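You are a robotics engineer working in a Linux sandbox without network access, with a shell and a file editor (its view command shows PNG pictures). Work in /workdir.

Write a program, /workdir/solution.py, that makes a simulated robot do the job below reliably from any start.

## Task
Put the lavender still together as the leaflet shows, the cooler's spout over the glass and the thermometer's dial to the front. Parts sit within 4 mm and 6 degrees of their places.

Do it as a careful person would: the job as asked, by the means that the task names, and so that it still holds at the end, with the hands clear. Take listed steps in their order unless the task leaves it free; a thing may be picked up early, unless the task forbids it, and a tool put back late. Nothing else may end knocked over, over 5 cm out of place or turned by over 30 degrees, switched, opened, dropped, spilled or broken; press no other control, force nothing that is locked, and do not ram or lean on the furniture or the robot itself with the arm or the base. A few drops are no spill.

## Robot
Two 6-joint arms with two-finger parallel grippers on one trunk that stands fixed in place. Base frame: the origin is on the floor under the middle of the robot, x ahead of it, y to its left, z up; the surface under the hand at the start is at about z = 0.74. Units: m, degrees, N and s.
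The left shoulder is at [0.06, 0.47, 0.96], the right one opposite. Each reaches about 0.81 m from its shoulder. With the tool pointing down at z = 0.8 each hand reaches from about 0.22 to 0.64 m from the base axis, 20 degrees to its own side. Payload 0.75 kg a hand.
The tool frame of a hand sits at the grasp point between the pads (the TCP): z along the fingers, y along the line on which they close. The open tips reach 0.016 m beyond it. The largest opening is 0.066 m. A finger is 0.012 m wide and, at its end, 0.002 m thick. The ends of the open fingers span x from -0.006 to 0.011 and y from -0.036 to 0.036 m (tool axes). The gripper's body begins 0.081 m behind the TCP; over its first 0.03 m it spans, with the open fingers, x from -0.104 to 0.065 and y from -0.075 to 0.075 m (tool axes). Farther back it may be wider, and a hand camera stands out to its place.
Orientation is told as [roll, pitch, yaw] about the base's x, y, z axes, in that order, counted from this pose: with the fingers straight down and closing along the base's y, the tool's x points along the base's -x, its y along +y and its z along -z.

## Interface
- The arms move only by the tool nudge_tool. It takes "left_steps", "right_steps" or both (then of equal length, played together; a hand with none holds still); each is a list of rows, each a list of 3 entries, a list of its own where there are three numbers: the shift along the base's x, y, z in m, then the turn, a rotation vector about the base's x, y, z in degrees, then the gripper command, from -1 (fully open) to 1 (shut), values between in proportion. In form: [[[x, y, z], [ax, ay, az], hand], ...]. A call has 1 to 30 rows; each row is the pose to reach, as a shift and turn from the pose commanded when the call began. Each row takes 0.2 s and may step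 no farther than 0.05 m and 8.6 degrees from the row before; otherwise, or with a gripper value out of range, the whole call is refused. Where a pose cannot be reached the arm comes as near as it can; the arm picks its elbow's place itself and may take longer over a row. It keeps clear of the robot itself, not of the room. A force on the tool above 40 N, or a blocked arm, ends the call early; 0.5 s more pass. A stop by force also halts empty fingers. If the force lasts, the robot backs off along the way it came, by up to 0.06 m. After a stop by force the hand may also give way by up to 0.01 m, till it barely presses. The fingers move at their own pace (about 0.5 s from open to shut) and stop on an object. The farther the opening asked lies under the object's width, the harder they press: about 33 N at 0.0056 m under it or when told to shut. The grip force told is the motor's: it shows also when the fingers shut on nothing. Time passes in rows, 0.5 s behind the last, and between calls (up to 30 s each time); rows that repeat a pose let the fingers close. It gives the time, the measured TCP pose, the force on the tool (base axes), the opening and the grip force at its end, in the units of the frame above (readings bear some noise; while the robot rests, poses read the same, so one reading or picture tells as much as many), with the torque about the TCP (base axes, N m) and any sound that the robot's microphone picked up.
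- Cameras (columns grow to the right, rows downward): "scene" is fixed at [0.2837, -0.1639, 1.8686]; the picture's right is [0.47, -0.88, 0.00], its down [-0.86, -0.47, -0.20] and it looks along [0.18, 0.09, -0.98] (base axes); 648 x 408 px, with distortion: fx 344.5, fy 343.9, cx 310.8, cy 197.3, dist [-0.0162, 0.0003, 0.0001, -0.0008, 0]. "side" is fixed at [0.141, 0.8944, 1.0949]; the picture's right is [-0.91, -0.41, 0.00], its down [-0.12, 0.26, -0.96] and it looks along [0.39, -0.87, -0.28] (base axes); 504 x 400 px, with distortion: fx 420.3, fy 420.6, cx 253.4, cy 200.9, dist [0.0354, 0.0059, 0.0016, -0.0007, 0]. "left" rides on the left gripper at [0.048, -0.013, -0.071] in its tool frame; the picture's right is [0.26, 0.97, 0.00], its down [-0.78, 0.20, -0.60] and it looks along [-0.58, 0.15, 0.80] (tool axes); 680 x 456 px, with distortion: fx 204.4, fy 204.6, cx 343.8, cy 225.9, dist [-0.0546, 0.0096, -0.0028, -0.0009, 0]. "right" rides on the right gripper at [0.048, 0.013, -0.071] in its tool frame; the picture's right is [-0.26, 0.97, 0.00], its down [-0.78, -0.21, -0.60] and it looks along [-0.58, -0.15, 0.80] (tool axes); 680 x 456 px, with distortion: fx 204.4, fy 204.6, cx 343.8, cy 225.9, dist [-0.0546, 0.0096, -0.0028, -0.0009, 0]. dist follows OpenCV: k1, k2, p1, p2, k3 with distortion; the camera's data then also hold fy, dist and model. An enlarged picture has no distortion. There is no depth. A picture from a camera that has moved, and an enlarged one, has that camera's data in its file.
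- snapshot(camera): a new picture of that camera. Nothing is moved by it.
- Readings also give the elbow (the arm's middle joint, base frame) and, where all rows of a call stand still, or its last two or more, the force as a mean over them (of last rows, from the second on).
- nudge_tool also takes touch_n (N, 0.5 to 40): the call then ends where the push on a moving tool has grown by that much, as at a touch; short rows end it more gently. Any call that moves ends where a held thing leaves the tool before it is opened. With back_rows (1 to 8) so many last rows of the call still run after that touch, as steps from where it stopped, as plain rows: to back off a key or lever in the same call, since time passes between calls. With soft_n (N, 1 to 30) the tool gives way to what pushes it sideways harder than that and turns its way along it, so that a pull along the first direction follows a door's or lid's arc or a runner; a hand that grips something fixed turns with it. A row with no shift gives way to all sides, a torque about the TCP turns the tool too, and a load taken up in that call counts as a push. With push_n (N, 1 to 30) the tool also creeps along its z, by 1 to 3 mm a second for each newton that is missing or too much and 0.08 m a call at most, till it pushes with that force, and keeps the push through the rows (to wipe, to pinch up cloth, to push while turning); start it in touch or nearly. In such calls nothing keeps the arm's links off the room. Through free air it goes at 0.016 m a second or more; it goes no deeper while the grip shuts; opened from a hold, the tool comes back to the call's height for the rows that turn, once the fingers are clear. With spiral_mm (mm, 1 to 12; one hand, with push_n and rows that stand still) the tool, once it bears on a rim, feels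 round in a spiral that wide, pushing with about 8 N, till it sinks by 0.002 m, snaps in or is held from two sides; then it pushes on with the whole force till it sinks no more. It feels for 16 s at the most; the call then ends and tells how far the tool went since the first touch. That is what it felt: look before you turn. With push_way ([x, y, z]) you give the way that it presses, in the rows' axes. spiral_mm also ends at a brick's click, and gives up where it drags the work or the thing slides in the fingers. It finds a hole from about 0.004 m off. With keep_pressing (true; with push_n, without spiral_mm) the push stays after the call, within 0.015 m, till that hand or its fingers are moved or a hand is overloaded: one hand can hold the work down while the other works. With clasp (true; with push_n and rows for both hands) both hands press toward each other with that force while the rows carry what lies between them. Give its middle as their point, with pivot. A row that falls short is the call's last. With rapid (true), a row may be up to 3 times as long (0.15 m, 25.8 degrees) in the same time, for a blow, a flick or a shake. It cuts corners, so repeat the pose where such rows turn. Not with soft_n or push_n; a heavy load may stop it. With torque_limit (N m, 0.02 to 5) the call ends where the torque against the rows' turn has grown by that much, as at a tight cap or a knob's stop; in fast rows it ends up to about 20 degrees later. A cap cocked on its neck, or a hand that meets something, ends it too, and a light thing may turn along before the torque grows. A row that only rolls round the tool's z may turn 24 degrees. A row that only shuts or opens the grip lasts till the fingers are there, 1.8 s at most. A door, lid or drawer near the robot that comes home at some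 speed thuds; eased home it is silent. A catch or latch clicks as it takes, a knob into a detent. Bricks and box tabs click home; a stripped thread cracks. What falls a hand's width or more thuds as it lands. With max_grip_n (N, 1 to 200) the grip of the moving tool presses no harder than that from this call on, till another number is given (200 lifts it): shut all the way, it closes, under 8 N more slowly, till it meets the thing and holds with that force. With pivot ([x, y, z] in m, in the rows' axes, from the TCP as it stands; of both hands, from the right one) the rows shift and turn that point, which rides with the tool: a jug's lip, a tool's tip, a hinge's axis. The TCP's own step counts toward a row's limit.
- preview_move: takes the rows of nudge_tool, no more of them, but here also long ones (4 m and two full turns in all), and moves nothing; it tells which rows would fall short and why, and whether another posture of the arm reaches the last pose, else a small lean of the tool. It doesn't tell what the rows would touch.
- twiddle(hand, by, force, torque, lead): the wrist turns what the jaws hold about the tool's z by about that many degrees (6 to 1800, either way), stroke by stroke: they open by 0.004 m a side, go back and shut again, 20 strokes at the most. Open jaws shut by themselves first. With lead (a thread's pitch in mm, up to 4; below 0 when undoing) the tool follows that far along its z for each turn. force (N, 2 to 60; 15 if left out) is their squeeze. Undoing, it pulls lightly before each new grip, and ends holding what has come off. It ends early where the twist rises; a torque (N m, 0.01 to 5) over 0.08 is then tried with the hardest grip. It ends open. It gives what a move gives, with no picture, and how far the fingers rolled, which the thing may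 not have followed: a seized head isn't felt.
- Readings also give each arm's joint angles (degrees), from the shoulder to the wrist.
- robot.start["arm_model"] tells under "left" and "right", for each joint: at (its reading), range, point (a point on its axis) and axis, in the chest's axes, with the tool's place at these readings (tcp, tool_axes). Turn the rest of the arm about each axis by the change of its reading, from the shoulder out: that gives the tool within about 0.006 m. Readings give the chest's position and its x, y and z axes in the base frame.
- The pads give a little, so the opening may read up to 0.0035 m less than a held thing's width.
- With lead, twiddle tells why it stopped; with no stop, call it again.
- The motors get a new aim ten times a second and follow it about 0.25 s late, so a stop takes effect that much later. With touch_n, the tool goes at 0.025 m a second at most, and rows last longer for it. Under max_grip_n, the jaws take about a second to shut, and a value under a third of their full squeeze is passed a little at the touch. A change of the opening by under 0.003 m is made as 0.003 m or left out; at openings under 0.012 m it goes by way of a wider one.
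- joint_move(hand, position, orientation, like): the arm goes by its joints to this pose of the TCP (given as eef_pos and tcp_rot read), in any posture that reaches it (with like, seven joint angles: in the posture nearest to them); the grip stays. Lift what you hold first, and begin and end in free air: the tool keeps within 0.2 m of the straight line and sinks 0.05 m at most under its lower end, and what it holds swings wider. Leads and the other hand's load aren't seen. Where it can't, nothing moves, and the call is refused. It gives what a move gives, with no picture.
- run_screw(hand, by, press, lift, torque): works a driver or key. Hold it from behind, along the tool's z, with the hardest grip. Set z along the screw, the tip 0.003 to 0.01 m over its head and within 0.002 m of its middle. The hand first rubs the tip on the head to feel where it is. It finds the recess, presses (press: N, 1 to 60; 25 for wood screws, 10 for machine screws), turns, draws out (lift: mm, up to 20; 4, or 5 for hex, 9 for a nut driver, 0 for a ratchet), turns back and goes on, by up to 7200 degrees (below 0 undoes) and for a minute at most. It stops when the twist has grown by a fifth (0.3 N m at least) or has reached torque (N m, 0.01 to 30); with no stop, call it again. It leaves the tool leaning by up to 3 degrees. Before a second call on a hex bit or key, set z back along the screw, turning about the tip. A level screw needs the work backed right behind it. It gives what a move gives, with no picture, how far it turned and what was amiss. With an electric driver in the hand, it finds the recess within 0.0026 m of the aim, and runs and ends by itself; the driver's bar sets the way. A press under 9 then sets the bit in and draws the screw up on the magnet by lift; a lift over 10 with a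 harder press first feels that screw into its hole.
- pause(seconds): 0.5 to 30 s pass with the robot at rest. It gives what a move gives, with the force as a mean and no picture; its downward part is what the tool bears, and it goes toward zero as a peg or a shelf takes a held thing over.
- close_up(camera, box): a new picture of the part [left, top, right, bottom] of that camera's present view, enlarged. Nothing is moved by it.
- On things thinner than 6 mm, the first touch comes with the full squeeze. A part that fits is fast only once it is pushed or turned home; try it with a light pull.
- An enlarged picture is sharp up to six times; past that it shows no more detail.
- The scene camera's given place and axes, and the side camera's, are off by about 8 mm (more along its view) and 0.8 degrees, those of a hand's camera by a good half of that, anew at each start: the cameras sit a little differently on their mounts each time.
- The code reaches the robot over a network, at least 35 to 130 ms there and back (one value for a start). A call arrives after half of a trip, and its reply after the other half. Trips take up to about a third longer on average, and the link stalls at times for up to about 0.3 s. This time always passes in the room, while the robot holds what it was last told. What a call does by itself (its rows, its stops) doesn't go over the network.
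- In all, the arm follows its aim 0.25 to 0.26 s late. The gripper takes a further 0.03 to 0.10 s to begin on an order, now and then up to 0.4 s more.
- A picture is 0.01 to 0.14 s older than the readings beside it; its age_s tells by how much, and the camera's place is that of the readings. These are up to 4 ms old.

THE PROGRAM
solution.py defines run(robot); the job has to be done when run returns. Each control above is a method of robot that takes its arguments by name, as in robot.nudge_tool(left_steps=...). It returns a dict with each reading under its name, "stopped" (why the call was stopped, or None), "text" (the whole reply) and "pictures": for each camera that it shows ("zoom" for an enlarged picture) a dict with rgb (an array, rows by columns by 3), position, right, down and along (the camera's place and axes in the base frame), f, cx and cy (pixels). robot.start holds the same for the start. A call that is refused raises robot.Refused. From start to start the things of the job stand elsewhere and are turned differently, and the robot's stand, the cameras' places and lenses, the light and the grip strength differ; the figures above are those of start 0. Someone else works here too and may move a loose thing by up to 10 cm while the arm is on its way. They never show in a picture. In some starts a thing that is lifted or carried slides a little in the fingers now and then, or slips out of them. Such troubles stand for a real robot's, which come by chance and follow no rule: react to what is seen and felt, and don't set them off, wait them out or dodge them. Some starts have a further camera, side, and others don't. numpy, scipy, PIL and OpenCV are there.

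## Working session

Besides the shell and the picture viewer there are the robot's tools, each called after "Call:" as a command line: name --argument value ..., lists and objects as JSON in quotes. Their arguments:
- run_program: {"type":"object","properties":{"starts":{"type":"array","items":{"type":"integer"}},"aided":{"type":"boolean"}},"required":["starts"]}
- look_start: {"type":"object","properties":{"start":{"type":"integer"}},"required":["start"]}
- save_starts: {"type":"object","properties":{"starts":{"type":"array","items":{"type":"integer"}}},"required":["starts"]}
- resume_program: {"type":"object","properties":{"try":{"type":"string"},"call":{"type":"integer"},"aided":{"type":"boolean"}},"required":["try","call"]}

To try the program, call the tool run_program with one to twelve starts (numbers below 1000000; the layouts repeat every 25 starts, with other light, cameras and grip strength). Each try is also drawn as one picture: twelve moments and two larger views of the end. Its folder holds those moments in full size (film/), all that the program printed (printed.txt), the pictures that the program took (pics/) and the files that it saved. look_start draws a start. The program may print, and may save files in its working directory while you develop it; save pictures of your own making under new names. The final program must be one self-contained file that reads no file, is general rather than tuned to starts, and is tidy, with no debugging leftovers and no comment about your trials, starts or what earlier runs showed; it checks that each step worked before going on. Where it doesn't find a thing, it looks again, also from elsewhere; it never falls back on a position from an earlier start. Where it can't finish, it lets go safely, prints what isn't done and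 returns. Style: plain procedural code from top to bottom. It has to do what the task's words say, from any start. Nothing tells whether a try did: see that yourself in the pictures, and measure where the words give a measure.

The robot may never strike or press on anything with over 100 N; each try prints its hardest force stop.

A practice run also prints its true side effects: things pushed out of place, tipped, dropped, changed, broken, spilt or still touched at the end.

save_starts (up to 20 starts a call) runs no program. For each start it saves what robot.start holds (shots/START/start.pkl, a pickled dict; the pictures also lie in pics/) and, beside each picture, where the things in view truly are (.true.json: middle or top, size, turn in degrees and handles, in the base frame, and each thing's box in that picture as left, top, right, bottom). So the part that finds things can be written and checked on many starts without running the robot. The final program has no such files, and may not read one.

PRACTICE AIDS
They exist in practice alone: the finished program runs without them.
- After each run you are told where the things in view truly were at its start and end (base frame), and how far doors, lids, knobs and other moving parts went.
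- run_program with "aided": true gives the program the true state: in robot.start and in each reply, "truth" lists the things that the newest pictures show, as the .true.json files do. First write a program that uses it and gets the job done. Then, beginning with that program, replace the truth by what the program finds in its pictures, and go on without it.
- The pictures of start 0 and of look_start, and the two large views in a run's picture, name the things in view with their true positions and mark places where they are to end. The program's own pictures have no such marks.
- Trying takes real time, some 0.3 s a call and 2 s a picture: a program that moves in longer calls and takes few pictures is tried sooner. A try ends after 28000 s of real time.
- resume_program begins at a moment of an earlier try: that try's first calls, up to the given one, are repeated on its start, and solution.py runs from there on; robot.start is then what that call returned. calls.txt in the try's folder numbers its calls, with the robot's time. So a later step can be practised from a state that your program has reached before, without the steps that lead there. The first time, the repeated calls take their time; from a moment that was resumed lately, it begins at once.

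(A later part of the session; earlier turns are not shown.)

```bash
cd /workdir && cat src/50_belief.py
```

```text
# ---------------------------------------------------------------- what is believed about the room

MESHES = {name: build_mesh(pieces) for name, pieces in SHAPES.items()}
FINGER_MESHES = {side: build_mesh(finger_shape(side)) for side in (-1, 1)}
CLOUDS = {name: surface_points(mesh) for name, mesh in MESHES.items()}
ROUND = ("burner", "glass", "pedestal", "column", "sieve", "dome")
MOUNTS = {"left": frame((0.048, -0.013, -0.0705), turn(np.array([-31.17, -24.0, 72.44]) * DEG)),
          "right": frame((0.048, 0.013, -0.0705), turn(np.array([-25.71, -33.37, 100.8]) * DEG))}
LINKS = ("base", "joints", "flange", "tool", "camera")
BLOCKS = [f"{hand} {link}" for hand in HANDS for link in LINKS] + ["scene camera", "side camera"] + list(SHAPES)
SLOT = {block: slice(6 * k, 6 * k + 6) for k, block in enumerate(BLOCKS)}
UNKNOWNS = 6 * len(BLOCKS)


def spread(shift, angle):
    """Six standard deviations from millimetres and degrees."""
    return np.r_[np.broadcast_to(shift, 3) * MM, np.broadcast_to(angle, 3) * DEG]


SHAKE = spread(0.5, 0.09)


def first_belief(pictures):
    """Each frame's pose in its parent's, and one covariance of all their errors."""
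    belief = {"value": {}, "parent": {}, "cov": np.zeros((UNKNOWNS, UNKNOWNS)), "joints": {}, "width": {}}
    for hand in HANDS:
        parent = None
        for link, value, deviation in zip(LINKS, (
                frame(SHOULDER[hand]), np.zeros(6), frame((-0.0006, 0, -0.0018)), frame(), MOUNTS[hand]), (
                spread((4, 4, 2), (0.25, 0.3, 0.7)), np.array([0.05, 0.6, 0.6, 2.3, 2.3, 0.05]) * DEG,
                spread((0.8, 0.8, 1.1), (0.25, 0.25, 2.6)), SHAKE, spread((3, 3, 6), 0.45))):
            belief = with_frame(belief, f"{hand} {link}", value, deviation, parent)
            parent = f"{hand} {link}"
    for camera in {"scene", "side"} & set(pictures):
        belief = with_frame(belief, camera + " camera", camera_pose(pictures[camera]), spread((8, 8, 16), 0.8))
    return belief


def with_frame(belief, block, value, deviation, parent=None):
    """The belief with all that it held about this frame replaced."""
    cov = belief["cov"].copy()
    cov[SLOT[block]] = cov[:, SLOT[block]] = 0
    cov[SLOT[block], SLOT[block]] = np.diag(deviation ** 2)
    return dict(belief, cov=cov, value={**belief["value"], block: value}, parent={**belief["parent"], block: parent})


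def without(belief, name):
    return dict(belief, value={block: value for block, value in belief["value"].items() if block != name})


def middle_of(name, pose):
    return apply(pose, (CLOUDS[name].min(0) + CLOUDS[name].max(0)) / 2)


def things_in(belief):
    return [name for name in SHAPES if name in belief["value"]]


def traced(belief, block):
    """A frame's pose in the base frame, and its twist about the base origin per unit of each unknown."""
    if block is None:
        return np.eye(4), np.zeros((6, UNKNOWNS))
    pose, twists = traced(belief, belief["parent"][block])
    hand, _, link = block.partition(" ")
    if link == "joints":
        base = pose @ frame(-SHOULDER[hand])
        tool, axes, points = linkage(hand, belief["joints"][hand] + belief["value"][block])
        axes = axes @ base[:3, :3].T
        twists[:, SLOT[block]] = np.c_[np.cross(apply(base, points), axes), axes].T
        return base @ tool, twists
    pose = pose @ belief["value"][block]
    twists[:, SLOT[block]] = twist_about(pose)
    return pose, twists


def pose_of(belief, block):
    return traced(belief, block)[0]


def tool_at(belief, hand, joints):
    """The tool's true poses at these joint readings."""
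    base, offsets, flange, shake = (belief["value"][f"{hand} {link}"] for link in LINKS[:4])
    return base @ frame(-SHOULDER[hand]) @ linkage(hand, joints + offsets)[0] @ flange @ shake


def joints_to_reach(belief, hand, poses):
    """The joint readings at which the tool truly has these poses."""
    base, offsets, flange, shake = (belief["value"][f"{hand} {link}"] for link in LINKS[:4])
    return joints_for(hand, frame(SHOULDER[hand]) @ inverse(base) @ poses @ inverse(flange @ shake)) - offsets


def corrected(belief, change):
    return dict(belief, value={
        block: value + change[SLOT[block]] if value.ndim == 1 else moved(value, change[SLOT[block]])
        for block, value in belief["value"].items()})


def loosened(belief, block, deviation, pivot=None):
    """The belief after a frame may have shifted and turned by this much, in the axes of the pivot's pose."""
    lever = np.eye(6) if pivot is None else twist_about(inverse(pose_of(belief, block)) @ pivot)
    noise = lever * deviation
    if block in ROUND:
        noise[5] = 0
    cov = belief["cov"].copy()
    cov[SLOT[block], SLOT[block]] += noise @ noise.T
    return dict(belief, cov=cov)


def fastened(belief, name, parent):
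    """The belief that this thing from now on moves with that frame."""
    (pose, twists), (carrier, carrier_twists) = traced(belief, name), traced(belief, parent)
    mixing = np.eye(UNKNOWNS)
    mixing[SLOT[name]] = twist_about(inverse(pose)) @ (twists - carrier_twists)
    return dict(belief, cov=mixing @ belief["cov"] @ mixing.T, parent={**belief["parent"], name: parent},
                value={**belief["value"], name: inverse(carrier) @ pose})


def after_move(belief, hand, joints, width):
    """The belief with an arm's new readings; the play in its joints is forgotten as it moves."""
    way = np.abs(joints - belief["joints"].get(hand, joints)).max()
    belief = dict(belief, joints={**belief["joints"], hand: joints}, width={**belief["width"], hand: width})
    if way < 0.05 * DEG:
        return belief
    block, kept = hand + " tool", 0.95 * np.exp(-way / (15 * DEG))
    shake, cov = belief["value"][block], belief["cov"].copy()
    cov[SLOT[block]] *= kept
    cov[:, SLOT[block]] *= kept
    cov[SLOT[block], SLOT[block]] += np.diag(SHAKE ** 2 * (1 - kept ** 2))
    shake = frame(kept * shake[:3, 3], turn(kept * turn_of(shake[:3, :3])))
    return dict(belief, cov=cov, value={**belief["value"], block: shake})


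# ---------------------------------------------------------------- learning from a picture

def hidden_by_arms(belief, camera_name, origin, points):
    balls = []
    for hand in HANDS:
        if hand != camera_name:
            body = hand_balls(hand, 0)[2 * len(FINGER_BALLS):]
            balls += [arm_balls(hand, belief["joints"][hand]),
                      np.c_[apply(pose_of(belief, hand + " tool"), body[:, :3]), body[:, 3]]]
    balls = np.concatenate(balls)
    centres, rays = balls[:, :3] - origin, points - origin
    along = np.clip(unit(rays) @ centres.T, 0, np.linalg.norm(rays, axis=1)[:, None])
    return ((centres ** 2).sum(1) - 2 * along * (unit(rays) @ centres.T) + along ** 2 < balls[:, 3] ** 2).any(1)


def expected_lines(belief, picture, names, spacing=5.0):
    """The outline points expected in a picture, each with its twist against the camera per unknown."""
    camera, camera_twists = traced(belief, picture["camera"] + " camera")
    scene, twists = {}, {}
    for name in things_in(belief):
        pose, twists[name] = traced(belief, name)
        scene[name] = MESHES[name], pose
    for hand in HANDS:
        tool, tool_twists = traced(belief, hand + " tool")
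        for side, mesh in FINGER_MESHES.items():
            finger = f"{hand} finger {side}"
            scene[finger] = mesh, tool @ frame((0, side * (belief["width"][hand] / 2 - 0.0003), 0))
            twists[finger] = tool_twists
    lines = outline(picture, camera, scene, names, spacing)
    if lines is None:
        return None
    keep = ~hidden_by_arms(belief, picture["camera"], camera[:3, 3], lines["point"])
    lines = {key: value[keep] for key, value in lines.items()}
    lines["body"] = np.array([names.index(name) for name in lines["name"]], int)
    return dict(lines, camera=camera, twists=np.array([twists[name] - camera_twists for name in names])) \
        if keep.sum() > 5 else None


def root_of(cov):
    values, axes = np.linalg.eigh(cov)
    return axes[:, values > 1e-14] * np.sqrt(values[values > 1e-14])


def slopes_of(lines, root):
    """How many pixels each outline point moves outward per standard deviation of each unknown."""
    slopes, forces = np.zeros((len(lines["body"]), root.shape[1])), wrenches(lines)
    for body, twists in enumerate(lines["twists"]):
        slopes[lines["body"] == body] = forces[lines["body"] == body] @ (twists @ root)
    return slopes


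def fitted(belief, picture, names):
    """The belief after the named outlines are laid on the picture's edges; also each one's size and fit."""
    root = root_of(belief["cov"])
    state = np.zeros(root.shape[1])
    lines = expected_lines(belief, picture, names)
    if lines is None:
        return belief, {}
    slopes = slopes_of(lines, root)
    doubt = np.median(np.linalg.norm(slopes, axis=1))
    if doubt > 2.5:
        main = np.linalg.eigh(slopes.T @ slopes)[1][:, ::-1][:, :6]
        twists = (lines["twists"] @ (root @ main))[lines["body"]]
        state = main @ rough_match(picture, lines, twists)
    for slack in (1, 0.5, 0.2, 0) if doubt > 2.5 else (1, 0.4, 0):
        if state.any():
            lines = expected_lines(corrected(belief, root @ state), picture, names)
            if lines is None:
                return belief, {}
            slopes = slopes_of(lines, root)
        blur = np.hypot(0.8, 0.35 * MM * lines["scale"])
        width = np.hypot(blur, slack * np.clip(1.5 * np.linalg.norm(slopes, axis=1), 1, 4.5))
        offsets, weights = edge_choices(picture, lines, int(np.clip(2.2 * width.max(), 4, 12)))
        counts = np.bincount(lines["body"], minlength=len(names))
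        share = np.minimum(1, 50 / counts[lines["body"]])
        step = np.zeros(len(state))
        for _ in range(3):
            aims, trust = assign(offsets, weights, slopes @ step, width)
            weighted = slopes.T * (trust * share / width ** 2)
            information = np.eye(len(state)) + weighted @ slopes
            step = np.linalg.solve(information, weighted @ aims - state)
        state = state + step
    belief = dict(corrected(belief, root @ state), cov=root @ np.linalg.solve(information, root.T))
    telling = [(lines["body"] == body) & (lines["paint"] != lines["behind"]) for body in range(len(names))]
    return belief, {name: (rows.sum(), trust[rows].mean()) for name, rows in zip(names, telling) if rows.any()}


# ---------------------------------------------------------------- finding things

WORK_AREA = np.array([(0.2, -0.68), (0.88, 0.68)])
ALIKE_TURNS = {"pot": 2, "stove": 6}


def best_places(belief, picture, name, attitudes):
    """Poses at which this thing, resting in one of these attitudes, best fits the picture's colours."""
    camera, mesh = pose_of(belief, picture["camera"] + " camera"), MESHES[name]
    cell = np.clip(0.15 * (camera[2, 3] - TABLE), 0.08, 0.16)
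    steps = np.arange(-cell / 2, cell / 2, 0.006)
    shifts = np.stack(np.meshgrid(steps, steps, 0), -1).reshape(-1, 3)
    main_paint = np.bincount(mesh["paints"], mesh["areas"] * (mesh["paints"] != PAINTS.index("steel"))).argmax()
    found = []
    for x in np.arange(WORK_AREA[0, 0] + cell / 2, WORK_AREA[1, 0], cell):
        for y in np.arange(WORK_AREA[0, 1] + cell / 2, WORK_AREA[1, 1], cell):
            local = apply(inverse(camera), shifts * 1.5 + (x, y, TABLE + 0.03))
            pixels = project(picture, local)[local[:, 2] > 0.05]
            columns, rows = pixels[inside(picture, pixels)].astype(int).T
            if paint_map(picture, main_paint, 2.0)[rows, columns].max(initial=0) < 0.3:
                continue
            for attitude in attitudes:
                pose = frame((x, y, TABLE)) @ attitude
                lines = outline(picture, camera, {name: (mesh, pose)}, [name], 3.0, -150)
                if lines is None or len(telling_points(lines, 80)) < 8:
                    continue
                lines = {key: value[telling_points(lines, 80)] for key, value in lines.items()}
                places = project(picture, apply(inverse(camera), lines["point"])[:, None] + shifts @ camera[:3, :3])
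                blur = float(np.clip(np.round(0.003 * np.median(lines["scale"])), 1, 6))
                scores = contrast(picture, lines, places, blur)
                for _ in range(2):
                    best = scores.argmax()
                    found.append((scores[best], frame(shifts[best]) @ pose))
                    scores[np.linalg.norm(shifts - shifts[best], axis=1) < 0.03] = -1
    return [(score, pose) for score, pose in sorted(found, key=lambda entry: -entry[0]) if score > 0.08]


def overlaps(belief, name, pose):
    """Whether a thing at this pose would stand in another."""
    points = apply(pose, CLOUDS[name])
    for other in things_in(belief):
        local = apply(inverse(pose_of(belief, other)), points)
        low, high = CLOUDS[other].min(0), CLOUDS[other].max(0)
        if other != name and ((local > low) & (local < high - (0, 0, 0.004))).all(1).mean() > 0.3:
            return True
    return False


def with_sighting(belief, picture, name, pose):
    """The belief with a thing added where this camera sees it, so as wrongly placed as the camera is."""
    belief = with_frame(belief, name, pose, np.zeros(6))
    belief = loosened(belief, name, spread((5, 5, 0.1), (0.05, 0.05, 4)), frame(middle_of(name, pose)))
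    camera, twists = traced(belief, picture["camera"] + " camera")
    ray, drift = pose[:3, 3] - camera[:3, 3], twists[:3] + np.cross(twists[3:].T, pose[:3, 3]).T
    mixing = np.eye(UNKNOWNS)
    mixing[SLOT[name]] += np.r_[pose[:3, :3].T @ (drift - np.outer(ray / ray[2], drift[2])),
                                np.outer(pose[2, :3], twists[5]) * (name not in ROUND)]
    return dict(belief, cov=mixing @ belief["cov"] @ mixing.T)


def best_turned(belief, picture, name):
    """The belief with a nearly round thing turned about its axis to where its small features fit best."""
    best, best_belief = -np.inf, belief
    for angle in np.arange(0, 360 / ALIKE_TURNS.get(name, 1), 6) * DEG:
        trial = with_turn(belief, name, angle)
        lines = expected_lines(trial, picture, [name], 2.5)
        if lines is None:
            continue
        width = np.hypot(1, 1.2 * MM * lines["scale"])
        trust = assign(*edge_choices(picture, lines, 6), np.zeros(len(width)), width)[1]
        if (trust - 0.3).sum() > best:
            best, best_belief = (trust - 0.3).sum(), trial
    return best_belief


def with_turn(belief, name, angle):
    turned = frame(axes=about("z", angle))
    mixing = np.eye(UNKNOWNS)
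    mixing[SLOT[name], SLOT[name]] = twist_about(inverse(turned))
    return dict(belief, cov=mixing @ belief["cov"] @ mixing.T,
                value={**belief["value"], name: belief["value"][name] @ turned})
```

```bash
cd /workdir && cat src/60_plan.py src/70_move.py
```

```text
# ---------------------------------------------------------------- choosing grasps and ways

UP = np.array([0.0, 0.0, 1.0])
PAD = np.array([4, 0, 5]) * MM
AZIMUTHS = np.arange(0, 360, 10) * DEG
GRIP_AXES = {"z": np.eye(3), "y": about("x", -np.pi / 2), "x": about("y", -np.pi / 2)}

# Where a part is held: a point and the axis through it (mm), how far from it the pads meet, the width between
# them, the opening to come with, and the range of the tool's tilt from that axis with the best tilt in the middle.
GRIPS = {
    "burner": [((0, 0, 20), "z", 0, 49.6, 66, (0, 30, 70))],
    "glass": [((0, 0, 37), "z", 0, 44, 64, (0, 30, 70))],
    "stove": [((0, 0, 54), "z", 45.2, 3.6, 22, (-30, 10, 30))],
    "pedestal": [((0, 0, 63), "z", 0, 56, 66, (0, 30, 70))],
    "pot": [((0, 0, 82), "z", 0, 56, 66, (0, 30, 70))],
    "bucket": [((0, 0, 76), "z", 42.9, 2.3, 22, (-30, 10, 30))],
    "column": [((0, 0, 38), "z", 0, 55.6, 66, (0, 30, 70))],
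    "coil": [((0, 0, 98), "z", 0, 22, 42, (0, 30, 70))],
    "sieve": [((0, 0, 55), "z", 0, 11.8, 32, (0, 40, 80))],
    "dome": [((0, 0, 81), "z", 0, 22, 42, (0, 40, 70))],
    "pipe": [((0, -72, 137.3), "y", 0, 11.8, 32, (40, 90, 140))],
    "dial": [((-4, 0, 60.8), "x", 0, 31.8, 44, (0, 30, 90))],
}


def grasps_of(grip):
    """Tool poses in a part's frame (azimuths x other choices) and what speaks against each."""
    centre, axis, offset, _, _, (least, best, most) = grip
    tilts, flips = (grid.ravel() for grid in np.meshgrid(np.arange(least, most + 1, 5 + 5 * (most > 90)), (0, 180)))
    axes = GRIP_AXES[axis] @ aimed(AZIMUTHS[:, None], tilts * DEG)
    pads = np.array(centre) * MM + offset * MM * axes[..., 1]
    axes = axes @ about("z", flips * DEG)
    return frame(pads - axes @ PAD, axes), ((tilts - best) / 45) ** 2


def way_out(tool):
    """The way in which open fingers leave a part: as nearly upward as their plane allows."""
    closing = tool[..., :3, 1]
    return unit(UP - closing * closing[..., 2:] - 0.3 * tool[..., :3, 2])


def shifted(pose, shift):
    return frame(shift) @ pose


def balls_at(poses, balls):
    centres = apply(poses, balls[:, :3])
    return np.concatenate([centres, np.broadcast_to(balls[:, 3:], centres.shape[:-1] + (1,))], -1)


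def room_without(job, *left_out):
    """What there is to keep clear of."""
    belief = job["belief"]
    clouds = [apply(pose_of(belief, name), CLOUDS[name]) for name in things_in(belief) if name not in left_out]
    return cKDTree(np.concatenate(clouds + [np.zeros((1, 3))])), job["leaflet"]


def gaps(room, balls):
    """How far each ball is from the things, the table, the leaning leaflet and the robot's own stand."""
    tree, leaflet = room
    x, y, z, radius = np.moveaxis(balls, -1, 0)
    return np.min([tree.query(balls[..., :3], distance_upper_bound=0.12)[0], z - TABLE,
                   np.max([leaflet + 0.3 * (z - TABLE) - x, 0.05 - y, z - TABLE - 0.35], 0),
                   np.maximum(x - 0.2, z - 0.83),
                   np.maximum(np.hypot(x - 0.06, np.abs(y) - 0.47) - 0.1, z - 1.03)], 0) - radius


def strain(joints):
    """A cost that grows toward the ends of the joints' useful ranges."""
    margin = np.minimum(joints - LOWEST, HIGHEST - joints) / DEG
    cost = 2 * np.exp(-np.abs(margin) / 10).sum(-1) + 0.25 * (joints[..., 3] ** 2 + 0.5 * joints[..., 5] ** 2)
    return np.where((margin > 0).all(-1), cost, np.inf)


def crowding(gap, least, enough):
    return np.where(gap > least, 4 * np.clip((enough - gap) / (enough - least), 0, 1) ** 2, np.inf)


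def station_cost(job, hand, room, tools, opening, lift):
    """What speaks against working at these tool poses, coming by way_out and lifting straight up."""
    stations = np.stack([tools] + [shifted(tools, way_out(tools) * back) for back in (0.02, 0.045)]
                        + [shifted(tools, UP * lift)], -3)
    joints = joints_to_reach(job["belief"], hand, stations)
    cost = strain(joints).max(-1)
    cost[np.abs(joints - joints[..., :1, :]).max((-1, -2)) > 60 * DEG] = np.inf
    open_to = np.isfinite(cost)
    gap = gaps(room, balls_at(stations[open_to], hand_balls(hand, opening))).min(-2)
    fingers = 2 * len(FINGER_BALLS)
    cost[open_to] += crowding(gap[:, :fingers].min(-1), -0.001, 0.012) + crowding(gap[:, fingers:].min(-1), 0.007, 0.03)
    return cost


def self_cost(name, grip, grasps):
    """What speaks against these grasps on account of the part's own shape."""
    tree, balls, fingers = cKDTree(CLOUDS[name]), hand_balls("right", grip[4] * MM), 2 * len(FINGER_BALLS)
    balls = np.r_[balls, balls[fingers:] * (1, -1, 1, 1)]
    gap = tree.query(apply(grasps.reshape(-1, 4, 4), balls[:, :3]), distance_upper_bound=0.06)[0] - balls[:, 3]
    cost = crowding(gap[:, :fingers].min(1), 0.0005, 0.003) + crowding(gap[:, fingers:].min(1), 0.005, 0.015)
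    return cost.reshape(grasps.shape[:2])


def best_move(job, name, start, goal, lifts, hands=HANDS):
    """The best hand and grasp to take a part from start to goal, or to a pose that looks the same."""
    room, best = room_without(job, name), {"cost": np.inf}
    for grip in GRIPS[name]:
        grasps, cost = grasps_of(grip)
        cost = cost + self_cost(name, grip, grasps)
        alike = 1 if grip[1] != "z" else len(AZIMUTHS) if name in ROUND else ALIKE_TURNS.get(name, 1)
        for hand in hands:
            taking, giving = (cost / 2 + station_cost(job, hand, room, pose @ grasps, grip[4] * MM, lift)
                              for pose, lift in zip((start, goal), lifts))
            for steps in range(0, len(AZIMUTHS), len(AZIMUTHS) // alike):
                total = taking + np.roll(giving, -steps, 0)
                choice = np.unravel_index(total.argmin(), total.shape)
                end = goal @ frame(axes=about("z", AZIMUTHS[steps]))
                total = total[choice] + 0.3 * np.linalg.norm(turn_of(end[:3, :3] @ start[:3, :3].T)) ** 2
                if total < best["cost"]:
                    best = {"cost": total, "hand": hand, "grip": grip, "grasp": grasps[choice], "goal": end}
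    return best


def joint_lines(hand, start, end, lift, pull, count=33):
    """Two ways between joint readings, arching up and inward: one turns the tool evenly, one the wrist's joints."""
    parts = np.linspace(0, 1, count)
    arch = np.sin(np.pi * parts)
    eased = (0.5 - 0.5 * np.cos(np.pi * parts))[:, None]
    tools, _, points = linkage(hand, np.array([start, end]))
    wrists = points[:, 3] - SHOULDER[hand]
    ends = np.c_[np.arctan2(wrists[:, 1], wrists[:, 0]), np.hypot(wrists[:, 0], wrists[:, 1]), wrists[:, 2]]
    swing, radius, height = (ends[0] + eased * (ends[1] - ends[0])).T
    radius = radius - pull * arch
    wrists = SHOULDER[hand] + np.c_[radius * np.cos(swing), radius * np.sin(swing), height + lift * arch]
    axes = turn(eased * turn_of(tools[1, :3, :3] @ tools[0, :3, :3].T)) @ tools[0, :3, :3]
    even = joints_for(hand, frame(wrists + WRIST * axes[..., 2], axes))
    return even, np.c_[even[:, :3], start[3:] + eased * (end[3:] - start[3:])]


def best_way(job, hand, end):
    """Joint readings along a clear way from where the arm stands to these, or None."""
    belief, held = job["belief"], job["held"][hand]
    room, balls = room_without(job, held), hand_balls(hand, belief["width"][hand])
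    if held:
        points = CLOUDS[held][np.unique(np.floor(CLOUDS[held] / 0.014), axis=0, return_index=True)[1]]
        balls = np.r_[balls, np.c_[apply(belief["value"][held], points), np.full(len(points), 0.004)]]
    best, best_cost = None, np.inf
    for lift in (0, 0.03, 0.06, 0.1, 0.15, 0.2, 0.27):
        for pull in (0, 0.05, 0.11, 0.18):
            for joints in joint_lines(hand, belief["joints"][hand], end, lift, pull):
                beyond = np.maximum(LOWEST - joints, joints - HIGHEST).max(-1)
                steps = np.abs(np.diff(joints, axis=0))
                if beyond.max() > max(beyond[0], beyond[-1], 0) + 0.01 or steps.max() > 20 * DEG:
                    continue
                tools = tool_at(belief, hand, joints)
                ups = (tools @ belief["value"][held])[:, :3, 2] if held else np.zeros((2, 3))
                cost = 4 * lift + 4 * pull + 0.2 * steps.sum() + 8 * np.linalg.norm(ups - ups[0], axis=1).max()
                if cost >= best_cost:
                    continue
                gap = np.minimum(gaps(room, balls_at(tools, balls)).min(1),
                                 gaps(room, arm_balls(hand, joints)[:, 7:]).min(1))
                away = [np.linalg.norm(tools[:, :3, 3] - tools[k, :3, 3], axis=1) for k in (0, -1)]
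                wanted = np.minimum(0.045, np.minimum(gap[0] + 0.35 * away[0], gap[-1] + 0.35 * away[1]))
                cost += 150 * (wanted - gap).max()
                if (gap > np.minimum(0.012, wanted - 0.004)).all() and cost < best_cost:
                    best, best_cost = joints, cost
    return best


# ---------------------------------------------------------------- moving the arms

FULL_OPENING = 0.066


class Mishap(Exception):
    """A step did not go as planned."""


def take_in(job, reply):
    for hand in HANDS:
        axes = Rotation.from_euler("xyz", reply[hand + "_tcp_rot"], degrees=True).as_matrix() @ POINTING_DOWN
        joints = joints_for(hand, frame(reply[hand + "_eef_pos"], axes))
        job["belief"] = after_move(job["belief"], hand, joints, reply[hand + "_width"])


def resting_command(job, hand, joints):
    """The command under which the soft joints rest at these readings, and the friction's reach around it."""
    sag, band = give_of(hand, joints, job["load"][hand])
    return joints - sag + job["trim"][hand], band


def jump(job, hand, joints):
    """Goes by the robot's own joint move, which also sets the pose that later rows count from."""
    job["command"][hand] = resting_command(job, hand, joints)[0]
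    tool = linkage(hand, job["command"][hand])[0]
    angles = Rotation.from_matrix(tool[:3, :3] @ POINTING_DOWN).as_euler("xyz", degrees=True)
    take_in(job, job["robot"].joint_move(hand=hand, position=tool[:3, 3].tolist(), orientation=angles.tolist(),
                                         like=np.insert(joints / DEG, 2, 0).tolist()))


def stride(hand, joints):
    """The length of each step between joint values, a turn counting as the way of a point 0.3 m out."""
    tools = linkage(hand, joints)[0]
    turns = turn_of(tools[1:, :3, :3] @ tools[:-1, :3, :3].transpose(0, 2, 1))
    return np.maximum(np.linalg.norm(np.diff(tools[:, :3, 3], axis=0), axis=1), 0.3 * np.linalg.norm(turns, axis=1))


def play(job, hand, commands, **options):
    """Sends joint commands as rows, with more rows between where a step would be too long."""
    commands = np.r_[[job["command"][hand]], commands]
    rows = np.concatenate([np.linspace(commands[k], commands[k + 1], 2 + int(length / 0.04))[1:]
                           for k, length in enumerate(stride(hand, commands))])
    grip = 1 - 2 * job["opening"][hand] / FULL_OPENING
    for batch in np.array_split(rows, -(-len(rows) // 30)):
        start = linkage(hand, job["command"][hand])[0]
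        steps = [[(tool[:3, 3] - start[:3, 3]).tolist(), (turn_of(tool[:3, :3] @ start[:3, :3].T) / DEG).tolist(), grip]
                 for tool in linkage(hand, batch)[0]]
        reply = job["robot"].nudge_tool(**{hand + "_steps": steps}, **options)
        job["command"][hand] = batch[-1]
        take_in(job, reply)
        if reply["stopped"]:
            jump(job, hand, job["belief"]["joints"][hand])
            raise Mishap(f"the {hand} arm was stopped: {reply['stopped']}")


def follow(job, hand, way, pace):
    """Goes along joint readings, easing in and out, and leads each joint by its friction."""
    lengths = np.r_[0, np.cumsum(stride(hand, way) + 1e-9)]
    marks = lengths[-1] * (0.5 - 0.5 * np.cos(np.linspace(0, np.pi, 3 + int(1.57 * lengths[-1] / pace))))
    joints = np.stack([np.interp(marks, lengths, column) for column in way.T], 1)
    heading = np.tanh((joints - joints[np.maximum(np.arange(len(joints)) - 3, 0)]) / (0.15 * DEG))
    resting, band = resting_command(job, hand, joints)
    leading = resting + 0.9 * band * heading
    play(job, hand, np.r_[leading[1:], leading[-1:], resting[-1:]])


def glide(job, hand, goal, pace=0.008):
    """Moves the tool along a straight line."""
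    start, parts = pose_of(job["belief"], hand + " tool"), np.linspace(0, 1, 9)[:, None]
    axes = turn(parts * turn_of(goal[:3, :3] @ start[:3, :3].T)) @ start[:3, :3]
    way = joints_to_reach(job["belief"], hand, frame(start[:3, 3] + parts * (goal[:3, 3] - start[:3, 3]), axes))
    if (np.maximum(LOWEST - way, way - HIGHEST) > 8 * DEG).any() or np.abs(np.diff(way, axis=0)).max() > 30 * DEG:
        raise Mishap(f"the {hand} arm cannot go straight there")
    follow(job, hand, way, pace)


def travel(job, hand, joints):
    """Goes by a clear way to these joint readings."""
    way = best_way(job, hand, joints)
    if way is None:
        raise Mishap(f"the {hand} arm has no clear way")
    follow(job, hand, way, 0.03 if job["held"][hand] else 0.038)


def miss_of(job, hand, goal, points):
    """How far these points of the tool are from where they should be: sideways, and too high."""
    miss = apply(pose_of(job["belief"], hand + " tool"), points) - apply(goal, points)
    return np.linalg.norm(miss[:, :2], axis=1).max(), miss[np.abs(miss[:, 2]).argmax(), 2]


def settle(job, hand, goal, points, sideways, upright, tries=6):
    """Coaxes the sticking joints till these points of the tool are in place; tells whether they are."""
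    for attempt in range(tries + 1):
        aside, above = miss_of(job, hand, goal, points)
        there = aside < sideways * (1 + 0.1 * attempt) and abs(above) < upright * (1 + 0.1 * attempt)
        if there or attempt == tries:
            return there
        target = joints_to_reach(job["belief"], hand, goal)
        error = target - job["belief"]["joints"][hand]
        job["trim"][hand] = np.clip(job["trim"][hand] + 0.3 * error, -1.5 * DEG, 1.5 * DEG)
        resting, band = resting_command(job, hand, target)
        push = resting + np.clip(4.5 * error, -0.85 * band, 0.85 * band)
        play(job, hand, [push, push, resting])


def set_opening(job, hand, opening, **options):
    job["opening"][hand] = opening
    play(job, hand, [job["command"][hand]] * 5, **options)


def parked_joints(hand):
    """Over the robot's own stand, out of the scene camera's view of the table."""
    inward = -1 if hand == "left" else 1
    return joints_for(hand, frame(SHOULDER[hand] + (0.02, 0.29 * inward, 0.05), aimed(86 * DEG * inward, 0)))


def park(job, hand):
    if np.abs(job["belief"]["joints"][hand] - parked_joints(hand)).max() > 5 * DEG:
        travel(job, hand, parked_joints(hand))
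```

```bash
cd /workdir && cat src/80_job.py src/90_run.py dev/hooks.py dev/base.py
```

```text
# ---------------------------------------------------------------- looking

GOOD_FIT = 0.45
SEARCH_ORDER = ["board", "rest", "pot", "bucket", "dome", "stove", "pedestal", "coil", "column", "burner", "sieve",
                "glass"]


def picture_of(job, camera, around=None):
    """A new picture; an enlarged one of the given points, where they are in view."""
    picture = None
    if around is not None:
        lens = job["lenses"][camera]
        local = apply(inverse(pose_of(job["belief"], camera + " camera")), around)
        pixels, size = project(lens, local), np.array(lens["rgb"].shape[1::-1])
        half = max(*(np.ptp(pixels, axis=0) / size / 2 * 1.15), 1 / 12) * size
        low = np.clip((pixels.min(0) + pixels.max(0)) / 2 - half, 0, np.maximum(size - 2 * half, 0))
        if half[0] < 0.45 * size[0] and local[:, 2].min() > 0.02:
            box = np.r_[low, low + 2 * half].astype(int).tolist()
            picture = job["robot"].close_up(camera=camera, box=box)["pictures"]["zoom"]
    picture = picture or job["robot"].snapshot(camera=camera)["pictures"][camera]
    if camera not in job["colours"]:
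        job["colours"][camera] = colour_table(colour_cast(job["lenses"][camera]))
    return prepare(dict(picture, camera=camera), job["colours"][camera])


def surroundings(pose, name, margin):
    points = apply(pose, CLOUDS[name][::10])
    return np.r_[points - (margin, 0, 0), points + (margin, 0, 0), points - (0, margin, 0), points + (0, margin, 0)]


def overview(job):
    corners = [(x, y, TABLE) for x in WORK_AREA[:, 0] for y in WORK_AREA[:, 1]]
    return picture_of(job, "scene", np.array(corners))


def fit_of(fits, names):
    """How well the named things fit a picture, taken together."""
    counts, qualities = np.array([fits.get(name, (0, 0)) for name in names]).T
    return counts @ qualities / (counts.sum() + 2)


def with_riders(belief):
    """The belief with the pipe and the thermometer on the pipe rest."""
    belief = with_frame(belief, "pipe", frame(), spread((0.7, 0.7, 0.2), 0.3), "rest")
    return with_frame(belief, "dial", frame((0, 0.046, 0)), spread((0.5, 0.5, 0.2), (0.5, 0.5, 4)), "rest")


def find(job, name, picture):
    """Searches a picture for a thing and checks the likeliest places closely; tells whether it was found."""
    attitudes = [frame()]
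    if name in ("board", "rest"):
        centred = frame(-middle_of(name, np.eye(4)) * (1, 1, 0))
        attitudes = frame(axes=about("z", AZIMUTHS)) @ centred
    belief, names, guesses = without(job["belief"], name), [name], []
    for score, pose in best_places(belief, picture, name, attitudes):
        if len(guesses) < 4 and not overlaps(belief, name, pose) \
                and all(np.abs(pose - guess[1]).max() > 0.025 for guess in guesses):
            trial = with_sighting(belief, picture, name, pose)
            if name == "rest":
                trial, names = with_riders(trial), ["rest", "pipe", "dial"]
            trial, fits = fitted(trial, picture, names)
            guesses.append((score + fit_of(fits, names), pose, trial))
    for _, _, trial in sorted(guesses, key=lambda guess: -guess[0])[:2]:
        close = picture_of(job, picture["camera"], surroundings(pose_of(trial, name), name, 0.03))
        trial, fits = fitted(loosened(trial, name, spread((1.5, 1.5, 0), 0)), close, names)
        if name in ("pot", "bucket", "stove", "coil"):
            trial = loosened(best_turned(trial, close, name), name, spread(0, (0, 0, 4)))
            trial, fits = fitted(trial, close, names)
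        if fit_of(fits, names) > GOOD_FIT:
            job["belief"] = trial
            return True
    return False


def survey(job):
    picture = overview(job)
    for name in SEARCH_ORDER:
        if not find(job, name, picture):
            raise Mishap(f"the {name} was not found")
    clouds = [apply(pose_of(job["belief"], name), CLOUDS[name]) for name in things_in(job["belief"])]
    job["leaflet"] = max([0.7] + [cloud[:, 0].max() + 0.02 for cloud in clouds if cloud[:, 1].mean() > 0.1])


def look(job, camera, around=None):
    """Learns from a new picture; gives the picture and how each thing in it fits."""
    picture = picture_of(job, camera, around)
    held = [name for name in job["held"].values() if name]
    standing = [name for name in things_in(job["belief"]) if name not in held]
    belief, fits = fitted(job["belief"], picture, standing)
    poor = [name for name, (count, quality) in fits.items() if quality < 0.3]
    if poor:
        belief = fitted(job["belief"], picture, [name for name in standing if name not in poor])[0]
    for name in held:
        trial, fit = fitted(belief, picture, [name])
        fits.update(fit)
        if fit_of(fit, [name]) > 0.3:
            belief = trial
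    job["belief"] = belief
    return picture, fits


def get_to_know(job, hand):
    """Looks at the table from a few sides, to learn how this arm and its camera differ from their readings."""
    side = 1 if hand == "left" else -1
    for number, (x, y, z, azimuth, tilt) in enumerate([
            (0.4, 0.12, 1.05, -25, 5), (0.4, 0.32, 1.0, 10, 15), (0.52, 0.25, 1.0, -70, 25), (0.45, 0.1, 0.97, -10, 20)]):
        job["opening"][hand] = (0.066, 0.02, 0.04, 0.066)[number]
        travel(job, hand, joints_for(hand, frame((x, side * y, z), aimed(side * azimuth * DEG, tilt * DEG))))
        picture = picture_of(job, hand)
        job["belief"] = fitted(job["belief"], picture, [f"{hand} finger {side}" for side in FINGER_MESHES])[0]
        job["belief"], fits = fitted(job["belief"], picture, things_in(job["belief"]))


# ---------------------------------------------------------------- taking and placing

# Each part in the leaflet's order: what it stands on, where on that (mm), the lift from which it goes in,
# the lift at which it is clear of everything, and its weight (N).
STEPS = {
    "burner": ("board", (18, 85, 15.6), 9, 25, 0),
    "glass": ("board", (-44, -85, 15.6), 9, 25, 0),
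    "stove": ("board", (18, 85, 15.6), 9, 58, 0),
    "pedestal": ("board", (18, -85, 15.6), 9, 25, 0),
    "pot": ("stove", (0, 0, 52.8), 8, 25, 0),
    "bucket": ("pedestal", (0, 0, 71), 8, 25, 0),
    "column": ("pot", (0, 0, 80.7), 11, 25, 0),
    "coil": ("bucket", (0, 0, 11), 10, 90, 0),
    "sieve": ("column", (0, 0, 10), 43, 56, 0),
    "dome": ("column", (0, 0, 42.8), 11, 42, 0),
    "pipe": ("dome", (0, 0, -14.6), 14, 28, 0),
    "dial": ("pipe", (0, 0, 93.6), 23, 36, 0),
}
BACK = 0.05


def seat_of(job, name):
    """Where a part belongs, going by where the part under it stands."""
    support, place = STEPS[name][:2]
    board = pose_of(job["belief"], "board")
    if support == "board":
        return board @ frame(np.array(place) * MM)
    if name == "pipe":
        head = apply(pose_of(job["belief"], "dome"), (0, 0, 0.0857))
        tail = apply(pose_of(job["belief"], "coil"), (0, 0, 0.105))
        axes = about("z", np.arctan2(tail[0] - head[0], head[1] - tail[1]))
        return frame((*(head + tail)[:2] / 2, head[2]), axes) @ frame((0, 0.085, -0.1003))
    return frame(apply(pose_of(job["belief"], support), np.array(place) * MM), board[:3, :3])


def feet_of(name):
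    """The points of a part that have to find their seat."""
    return np.array({"pipe": [(0, 0, 92), (0, -170, 18)], "dial": [(0, 0, 20)]}.get(name, [(0, 0, 0)])) * MM


def take(job, name, move):
    hand, grasp, (_, _, _, width, opening, _) = move["hand"], move["grasp"], move["grip"]
    park(job, HANDS[hand == "left"])
    job["opening"][hand] = opening * MM
    tool = pose_of(job["belief"], name) @ grasp
    travel(job, hand, joints_to_reach(job["belief"], hand, shifted(tool, way_out(tool) * BACK)))
    for back in (0.028, 0, 0):
        job["belief"] = loosened(job["belief"], name, spread((0.5, 0.5, 0), (0, 0, 0.5)))
        fits = look(job, hand)[1]
        if fit_of(fits, [name]) < 0.35:
            raise Mishap(f"the {name} is not where it was")
        tool = pose_of(job["belief"], name) @ grasp
        goal = shifted(tool, way_out(tool) * back)
        if np.linalg.norm(goal[:3, 3] - pose_of(job["belief"], hand + " tool")[:3, 3]) > 0.006:
            glide(job, hand, goal)
        settle(job, hand, goal, [PAD], 0.0015 if back else 0.001, 0.004 if back else 0.0012)
    set_opening(job, hand, 0)
    if not -0.005 < job["belief"]["width"][hand] - width * MM < 0.004:
        raise Mishap(f"the fingers did not close on the {name}")
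    belief = fastened(job["belief"], name, hand + " tool")
    pads = pose_of(belief, hand + " tool") @ frame(PAD)
    job["belief"], job["held"][hand] = loosened(belief, name, spread(1.5, 2), pads), name
    job["load"][hand] = STEPS[name][4]
    glide(job, hand, shifted(pose_of(job["belief"], hand + " tool"), UP * 0.035))
    look(job, hand)


def tool_for(job, name, hand, goal):
    """The tool's pose that brings the held part to the goal; a round part may be turned any way."""
    return goal @ inverse(job["belief"]["value"][name])


def put(job, name, move):
    hand = move["hand"]
    _, _, entry, hover, _ = STEPS[name]
    turned = inverse(seat_of(job, name)) @ move["goal"]
    turned = frame(axes=about("z", yaw_of(turned)))

    def goal_at(lift):
        return shifted(tool_for(job, name, hand, seat_of(job, name) @ turned), UP * lift * MM)

    travel(job, hand, joints_to_reach(job["belief"], hand, goal_at(hover + 10)))
    for lift in (hover, entry, entry):
        pads = pose_of(job["belief"], hand + " tool") @ frame(PAD)
        job["belief"] = loosened(job["belief"], name, spread((1, 0.3, 1), (0.7, 2, 0.7)) * (1 if lift == hover else 0.3), pads)
        look(job, hand)
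        feet = apply(job["belief"]["value"][name], feet_of(name))
        if abs(miss_of(job, hand, goal_at(lift), feet)[1]) > 0.005:
            glide(job, hand, goal_at(lift))
        settle(job, hand, goal_at(lift), feet, 0.002 if lift == hover else 0.0007, 0.004 if lift == hover else 0.0015)
    for lift in np.linspace(entry, -1.5, 2 + entry // 20)[1:]:
        glide(job, hand, goal_at(lift), 0.004)
        miss_of(job, hand, goal_at(0), feet)
    settle(job, hand, goal_at(-1), feet, 0.002, 0.0015, 2)
    look(job, hand)
    job["belief"] = loosened(fastened(job["belief"], name, None), name, spread(1, 1))
    job["held"][hand], job["load"][hand] = None, 0
    set_opening(job, hand, move["grip"][4] * MM)
    job["trim"][hand] = np.zeros(6)
    tool = pose_of(job["belief"], hand + " tool")
    glide(job, hand, shifted(tool, way_out(tool) * BACK))
    look(job, hand)


def install(job, name):
    move = best_move(job, name, pose_of(job["belief"], name), seat_of(job, name), (0.035, (STEPS[name][3] + 10) * MM))
    if not np.isfinite(move["cost"]):
        raise Mishap(f"there is no way to grasp the {name}")
    take(job, name, move)
    put(job, name, move)


def run(robot):
    lenses = robot.start["pictures"]
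    job = {"robot": robot, "lenses": lenses, "colours": {}, "belief": first_belief(lenses), "leaflet": 0.7,
           "command": {}, "trim": dict.fromkeys(HANDS, np.zeros(6)), "load": dict.fromkeys(HANDS, 0),
           "opening": dict.fromkeys(HANDS, FULL_OPENING), "held": dict.fromkeys(HANDS)}
    take_in(job, robot.start)
    for hand in HANDS:
        jump(job, hand, parked_joints(hand))
    try:
        survey(job)
        for hand in HANDS[::-1]:
            get_to_know(job, hand)
            park(job, hand)
        for name in STEPS:
            install(job, name)
    except Mishap as mishap:
        print("Not finished:", mishap)


# ======== dev hooks
import time as _time, pickle as _pickle
np.set_printoptions(suppress=True, precision=1, linewidth=200)
_TN={'spirit burner':'burner','stove ring':'stove','still pot':'pot','still column':'column','lavender sieve':'sieve','onion dome':'dome','catch glass':'glass','cooler pedestal':'pedestal','cooler bucket':'bucket','cooling coil':'coil','swan neck pipe':'pipe','dial thermometer':'dial'}
_D={'calls':0,'pics':0,'truth':{},'looks':[],'job':None,'t0':_time.time(),'servo':[],'reply':None}
class _Robot:
    def __init__(s,r): s._r=r;s.start=r.start
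    def __getattr__(s,k):
        f=getattr(s._r,k)
        def g(**a):
            r=f(**a);_D['calls']+=1
            if r.get('pictures'): _D['pics']+=1
            elif 't' in r: _D['reply']=r
            for t in r.get('truth') or []: _D['truth'][_TN.get(t['name'],t['name'])]=dict(t,call=_D['calls'])
            if r.get('stopped'): print('   STOPPED',k,r['stopped'],'|',r['text'][:300])
            return r
        return g
def _wrap(name,after=None,before=None):
    f=globals()[name]
    def g(*a,**k):
        s=before(*a,**k) if before else None
        r=f(*a,**k)
        if after: after(r,s,*a,**k)
        return r
    globals()[name]=g
def _head(tag):
    def b(job,*a,**k):
        _D['job']=job
        print('[%d %.0fs] %s'%(_D['calls'],_time.time()-_D['t0'],tag),*[x for x in a if isinstance(x,str)],flush=True)
        for x in a:
            if isinstance(x,dict) and 'grasp' in x:
                n=a[0];f=lambda t:'az%d t%d r%d'%(np.arctan2(t[1,2],t[0,2])/DEG,np.arccos(-t[2,2])/DEG,np.arcsin(t[2,1])/DEG)
                if tag=='take': print('   plan',x['hand'],'%.1f'%x['cost'],f(pose_of(job['belief'],n)@x['grasp']),'->',f(x['goal']@x['grasp']))
                _D['name']=n
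    return b
def _vs_truth(job,n):
    t=_D['truth'].get(n);p=pose_of(job['belief'],n)
    s='%s at %s tilt %.1f yaw %.0f'%(n,(p[:3,3]-(0,0,TABLE))/MM,np.arccos(min(1,p[2,2]))/DEG,yaw_of(p)/DEG)
    if t and t['call']==_D['calls']:
        c=apply(p,np.array({'bucket':(-10.5,0,42.5),'pipe':(0,-85,80),'dial':(0,0,48)}.get(n,(0,0,CLOUDS[n][:,2].max()/2/MM)))*MM)
        s+=' | est-true %s foot %.0f tilt %s yaw %s'%((c-t['centre'])/MM,(t['foot_top_z'][0]-TABLE)/MM,t['tilt'],t['yaw']+90)
    return s
def _look_b(job,camera,*a,**k): return job['belief']
def _look_a(r,b0,job,camera,*a,**k):
    P,fits=r;n=_D.get('name');b=job['belief']
    s='   look%d %s '%(_D['pics'],camera)+' '.join('%s%d:%d'%(m[:3],v[0],v[1]*100) for m,v in fits.items())
    if camera in HANDS: s+=' | tool %s'%((pose_of(b,camera+' tool')-pose_of(b0,camera+' tool'))[:3,3]/MM)
    if n in b['value']:
        if n in job['held'].values():
            d=b['value'][n]@inverse(b0['value'][n]);s+=' inhand %s %s'%((apply(d,PAD)-PAD)/MM,turn_of(d[:3,:3])/DEG)
        s+='\n       '+_vs_truth(job,n)
    print(s,flush=True)
    _D['looks'].append((_D['pics'],{k:v for k,v in P.items() if k not in('rgb','smooth','table','maps')},dict(b0,cov=b0['cov'].astype('f')),dict(b,cov=None),dict(job['held']),n,dict(_D['truth'])))
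def _settle_b(job,hand,goal,points,*a,**k): return _D['calls'],miss_of(job,hand,goal,points)
def _settle_a(r,s,job,hand,goal,points,*a,**k):
    m=miss_of(job,hand,goal,points)
    print('   settle %d: %.1f,%.1f -> %.1f,%.1f'%(_D['calls']-s[0],s[1][0]/MM,s[1][1]/MM,m[0]/MM,m[1]/MM),'' if r else 'FAIL','trim',np.round(job['trim'][hand]/DEG,2).tolist())
def _glide_a(r,s,job,hand,goal,*a,**k):
    print('   glide miss',(pose_of(job['belief'],hand+' tool')-goal)[:3,3]/MM,'F',_D['reply'][hand+'_contact_force'])
def _play_a(r,s,job,hand,commands,**k):
    _D['servo'].append((hand,job['held'][hand],np.array(commands)[-4:],job['belief']['joints'][hand],_D['reply'][hand+'_contact_force'],_D['calls']))
def _open_a(r,s,job,hand,o,**k): print('   opening %.1f -> %.1f force %s'%(o/MM,job['belief']['width'][hand]/MM,_D['reply'][hand+'_gripper_force']))
def _find_a(r,s,job,n,*a,**k): print('   find',n,r,_vs_truth(job,n) if r else '')
for _n in ('survey','get_to_know','take','put'): _wrap(_n,before=_head(_n))
_wrap('look',_look_a,_look_b);_wrap('settle',_settle_a,_settle_b);_wrap('glide',_glide_a);_wrap('set_opening',_open_a);_wrap('play',_play_a);_wrap('find',_find_a)
_run=run
def run(robot):
    try: _run(_Robot(robot))
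    except Exception:
        import traceback;print(traceback.format_exc())
    print('END',_D['calls'],'calls',_D['pics'],'pics %.0fs'%(_time.time()-_D['t0']))
    _pickle.dump({'looks':_D['looks'],'servo':_D['servo'],'tints':{c:colour_cast(p) for c,p in robot.start['pictures'].items()}},open('log.pkl','wb'))
import os;os.environ["OPENBLAS_NUM_THREADS"]="1"
import pickle,glob,json,time,sys
for f in sorted(glob.glob('/workdir/src/[0-8]*.py')): exec(compile(open(f).read(),f,'exec'))
np.set_printoptions(suppress=True, precision=2, linewidth=200)
TN={'spirit burner':'burner','stove ring':'stove','still pot':'pot','still column':'column','lavender sieve':'sieve','onion dome':'dome','catch glass':'glass','cooler pedestal':'pedestal','cooler bucket':'bucket','cooling coil':'coil','swan neck pipe':'pipe','dial thermometer':'dial'}
def true_poses(truth):
    out={}
    for n,t in truth.items():
        if n not in TN: continue
        k=TN[n];R=about('z',(t['yaw']+90)*DEG)
        off={'bucket':(10.5,0,0),'pipe':(0,85,0)}.get(k,(0,0,0))
        p=np.array(t['centre'])+R@np.array(off)*MM;p[2]=TABLE
        out[k]=frame(p,R)
    if 'pipe' in out: out['rest']=out['pipe'].copy()
    return out
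def draw(P,lines,scale=1,extra=None):
    im=cv2.resize(P['rgb'][...,::-1],None,fx=scale,fy=scale,interpolation=cv2.INTER_CUBIC).copy()
    if lines is not None:
        for i,u in enumerate((lines['pixel']+0.5)*scale-0.5):
            col=(0,255,0) if extra is None or extra[i] else (255,0,255)
            cv2.circle(im,(int(round(u[0]*16)),int(round(u[1]*16))),12,col,-1,cv2.LINE_AA,4)
    return im
def sheet(ims,cols,path,size=None):
    if size: ims=[cv2.resize(i,size,interpolation=cv2.INTER_AREA) for i in ims]
    h=max(i.shape[0] for i in ims);w=max(i.shape[1] for i in ims)
    ims=[cv2.copyMakeBorder(i,0,h-i.shape[0],0,w-i.shape[1],0) for i in ims]
    ims+=[ims[0]*0]*(-len(ims)%cols)
    cv2.imwrite(path,np.vstack([np.hstack(ims[i:i+cols]) for i in range(0,len(ims),cols)]))
R0=np.diag([-1.,1,-1])
def read_tool(st,h): return frame(st[h+'_eef_pos'],Rotation.from_euler('xyz',st[h+'_tcp_rot'],degrees=True).as_matrix()@R0)
def warp(P,cam,c,u,v,w,h,s):
    a=(np.arange(w)-w/2)/s/1000;b=(h/2-np.arange(h))/s/1000
    X=np.array(c)+a[None,:,None]*np.array(u)+b[:,None,None]*np.array(v)
    U=project(P,apply(inverse(cam),X)).astype('f')
    return cv2.remap(P['rgb'][...,::-1],U[...,0],U[...,1],cv2.INTER_CUBIC)
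def grid(im,s,step=10,c=(0,0),lab=2):
    h,w=im.shape[:2];o=im.copy();G=[(k,int(round(w/2+(k*step-c[0])*s)),int(round(h/2-(k*step-c[1])*s))) for k in range(-60,61)]
    for k,x,y in G: cv2.line(o,(x,0),(x,h),(255,255,0),1);cv2.line(o,(0,y),(w,y),(255,255,0),1)
    o=cv2.addWeighted(o,0.25,im,0.75,0)
    for k,x,y in G:
        if k%lab==0: cv2.putText(o,str(k*step),(x-8,12),0,0.4,(0,0,255),1);cv2.putText(o,str(k*step),(0,y+4),0,0.4,(0,0,255),1)
    return o
def shot(s):
    st=pickle.load(open(f'/workdir/shots/{s}/start.pkl','rb'));tr={}
    for f in glob.glob(f'/workdir/shots/{s}/pics/*.true.json'):
        for t in json.load(open(f))['things']: tr[t['name']]=t
    return st,true_poses(tr)
```

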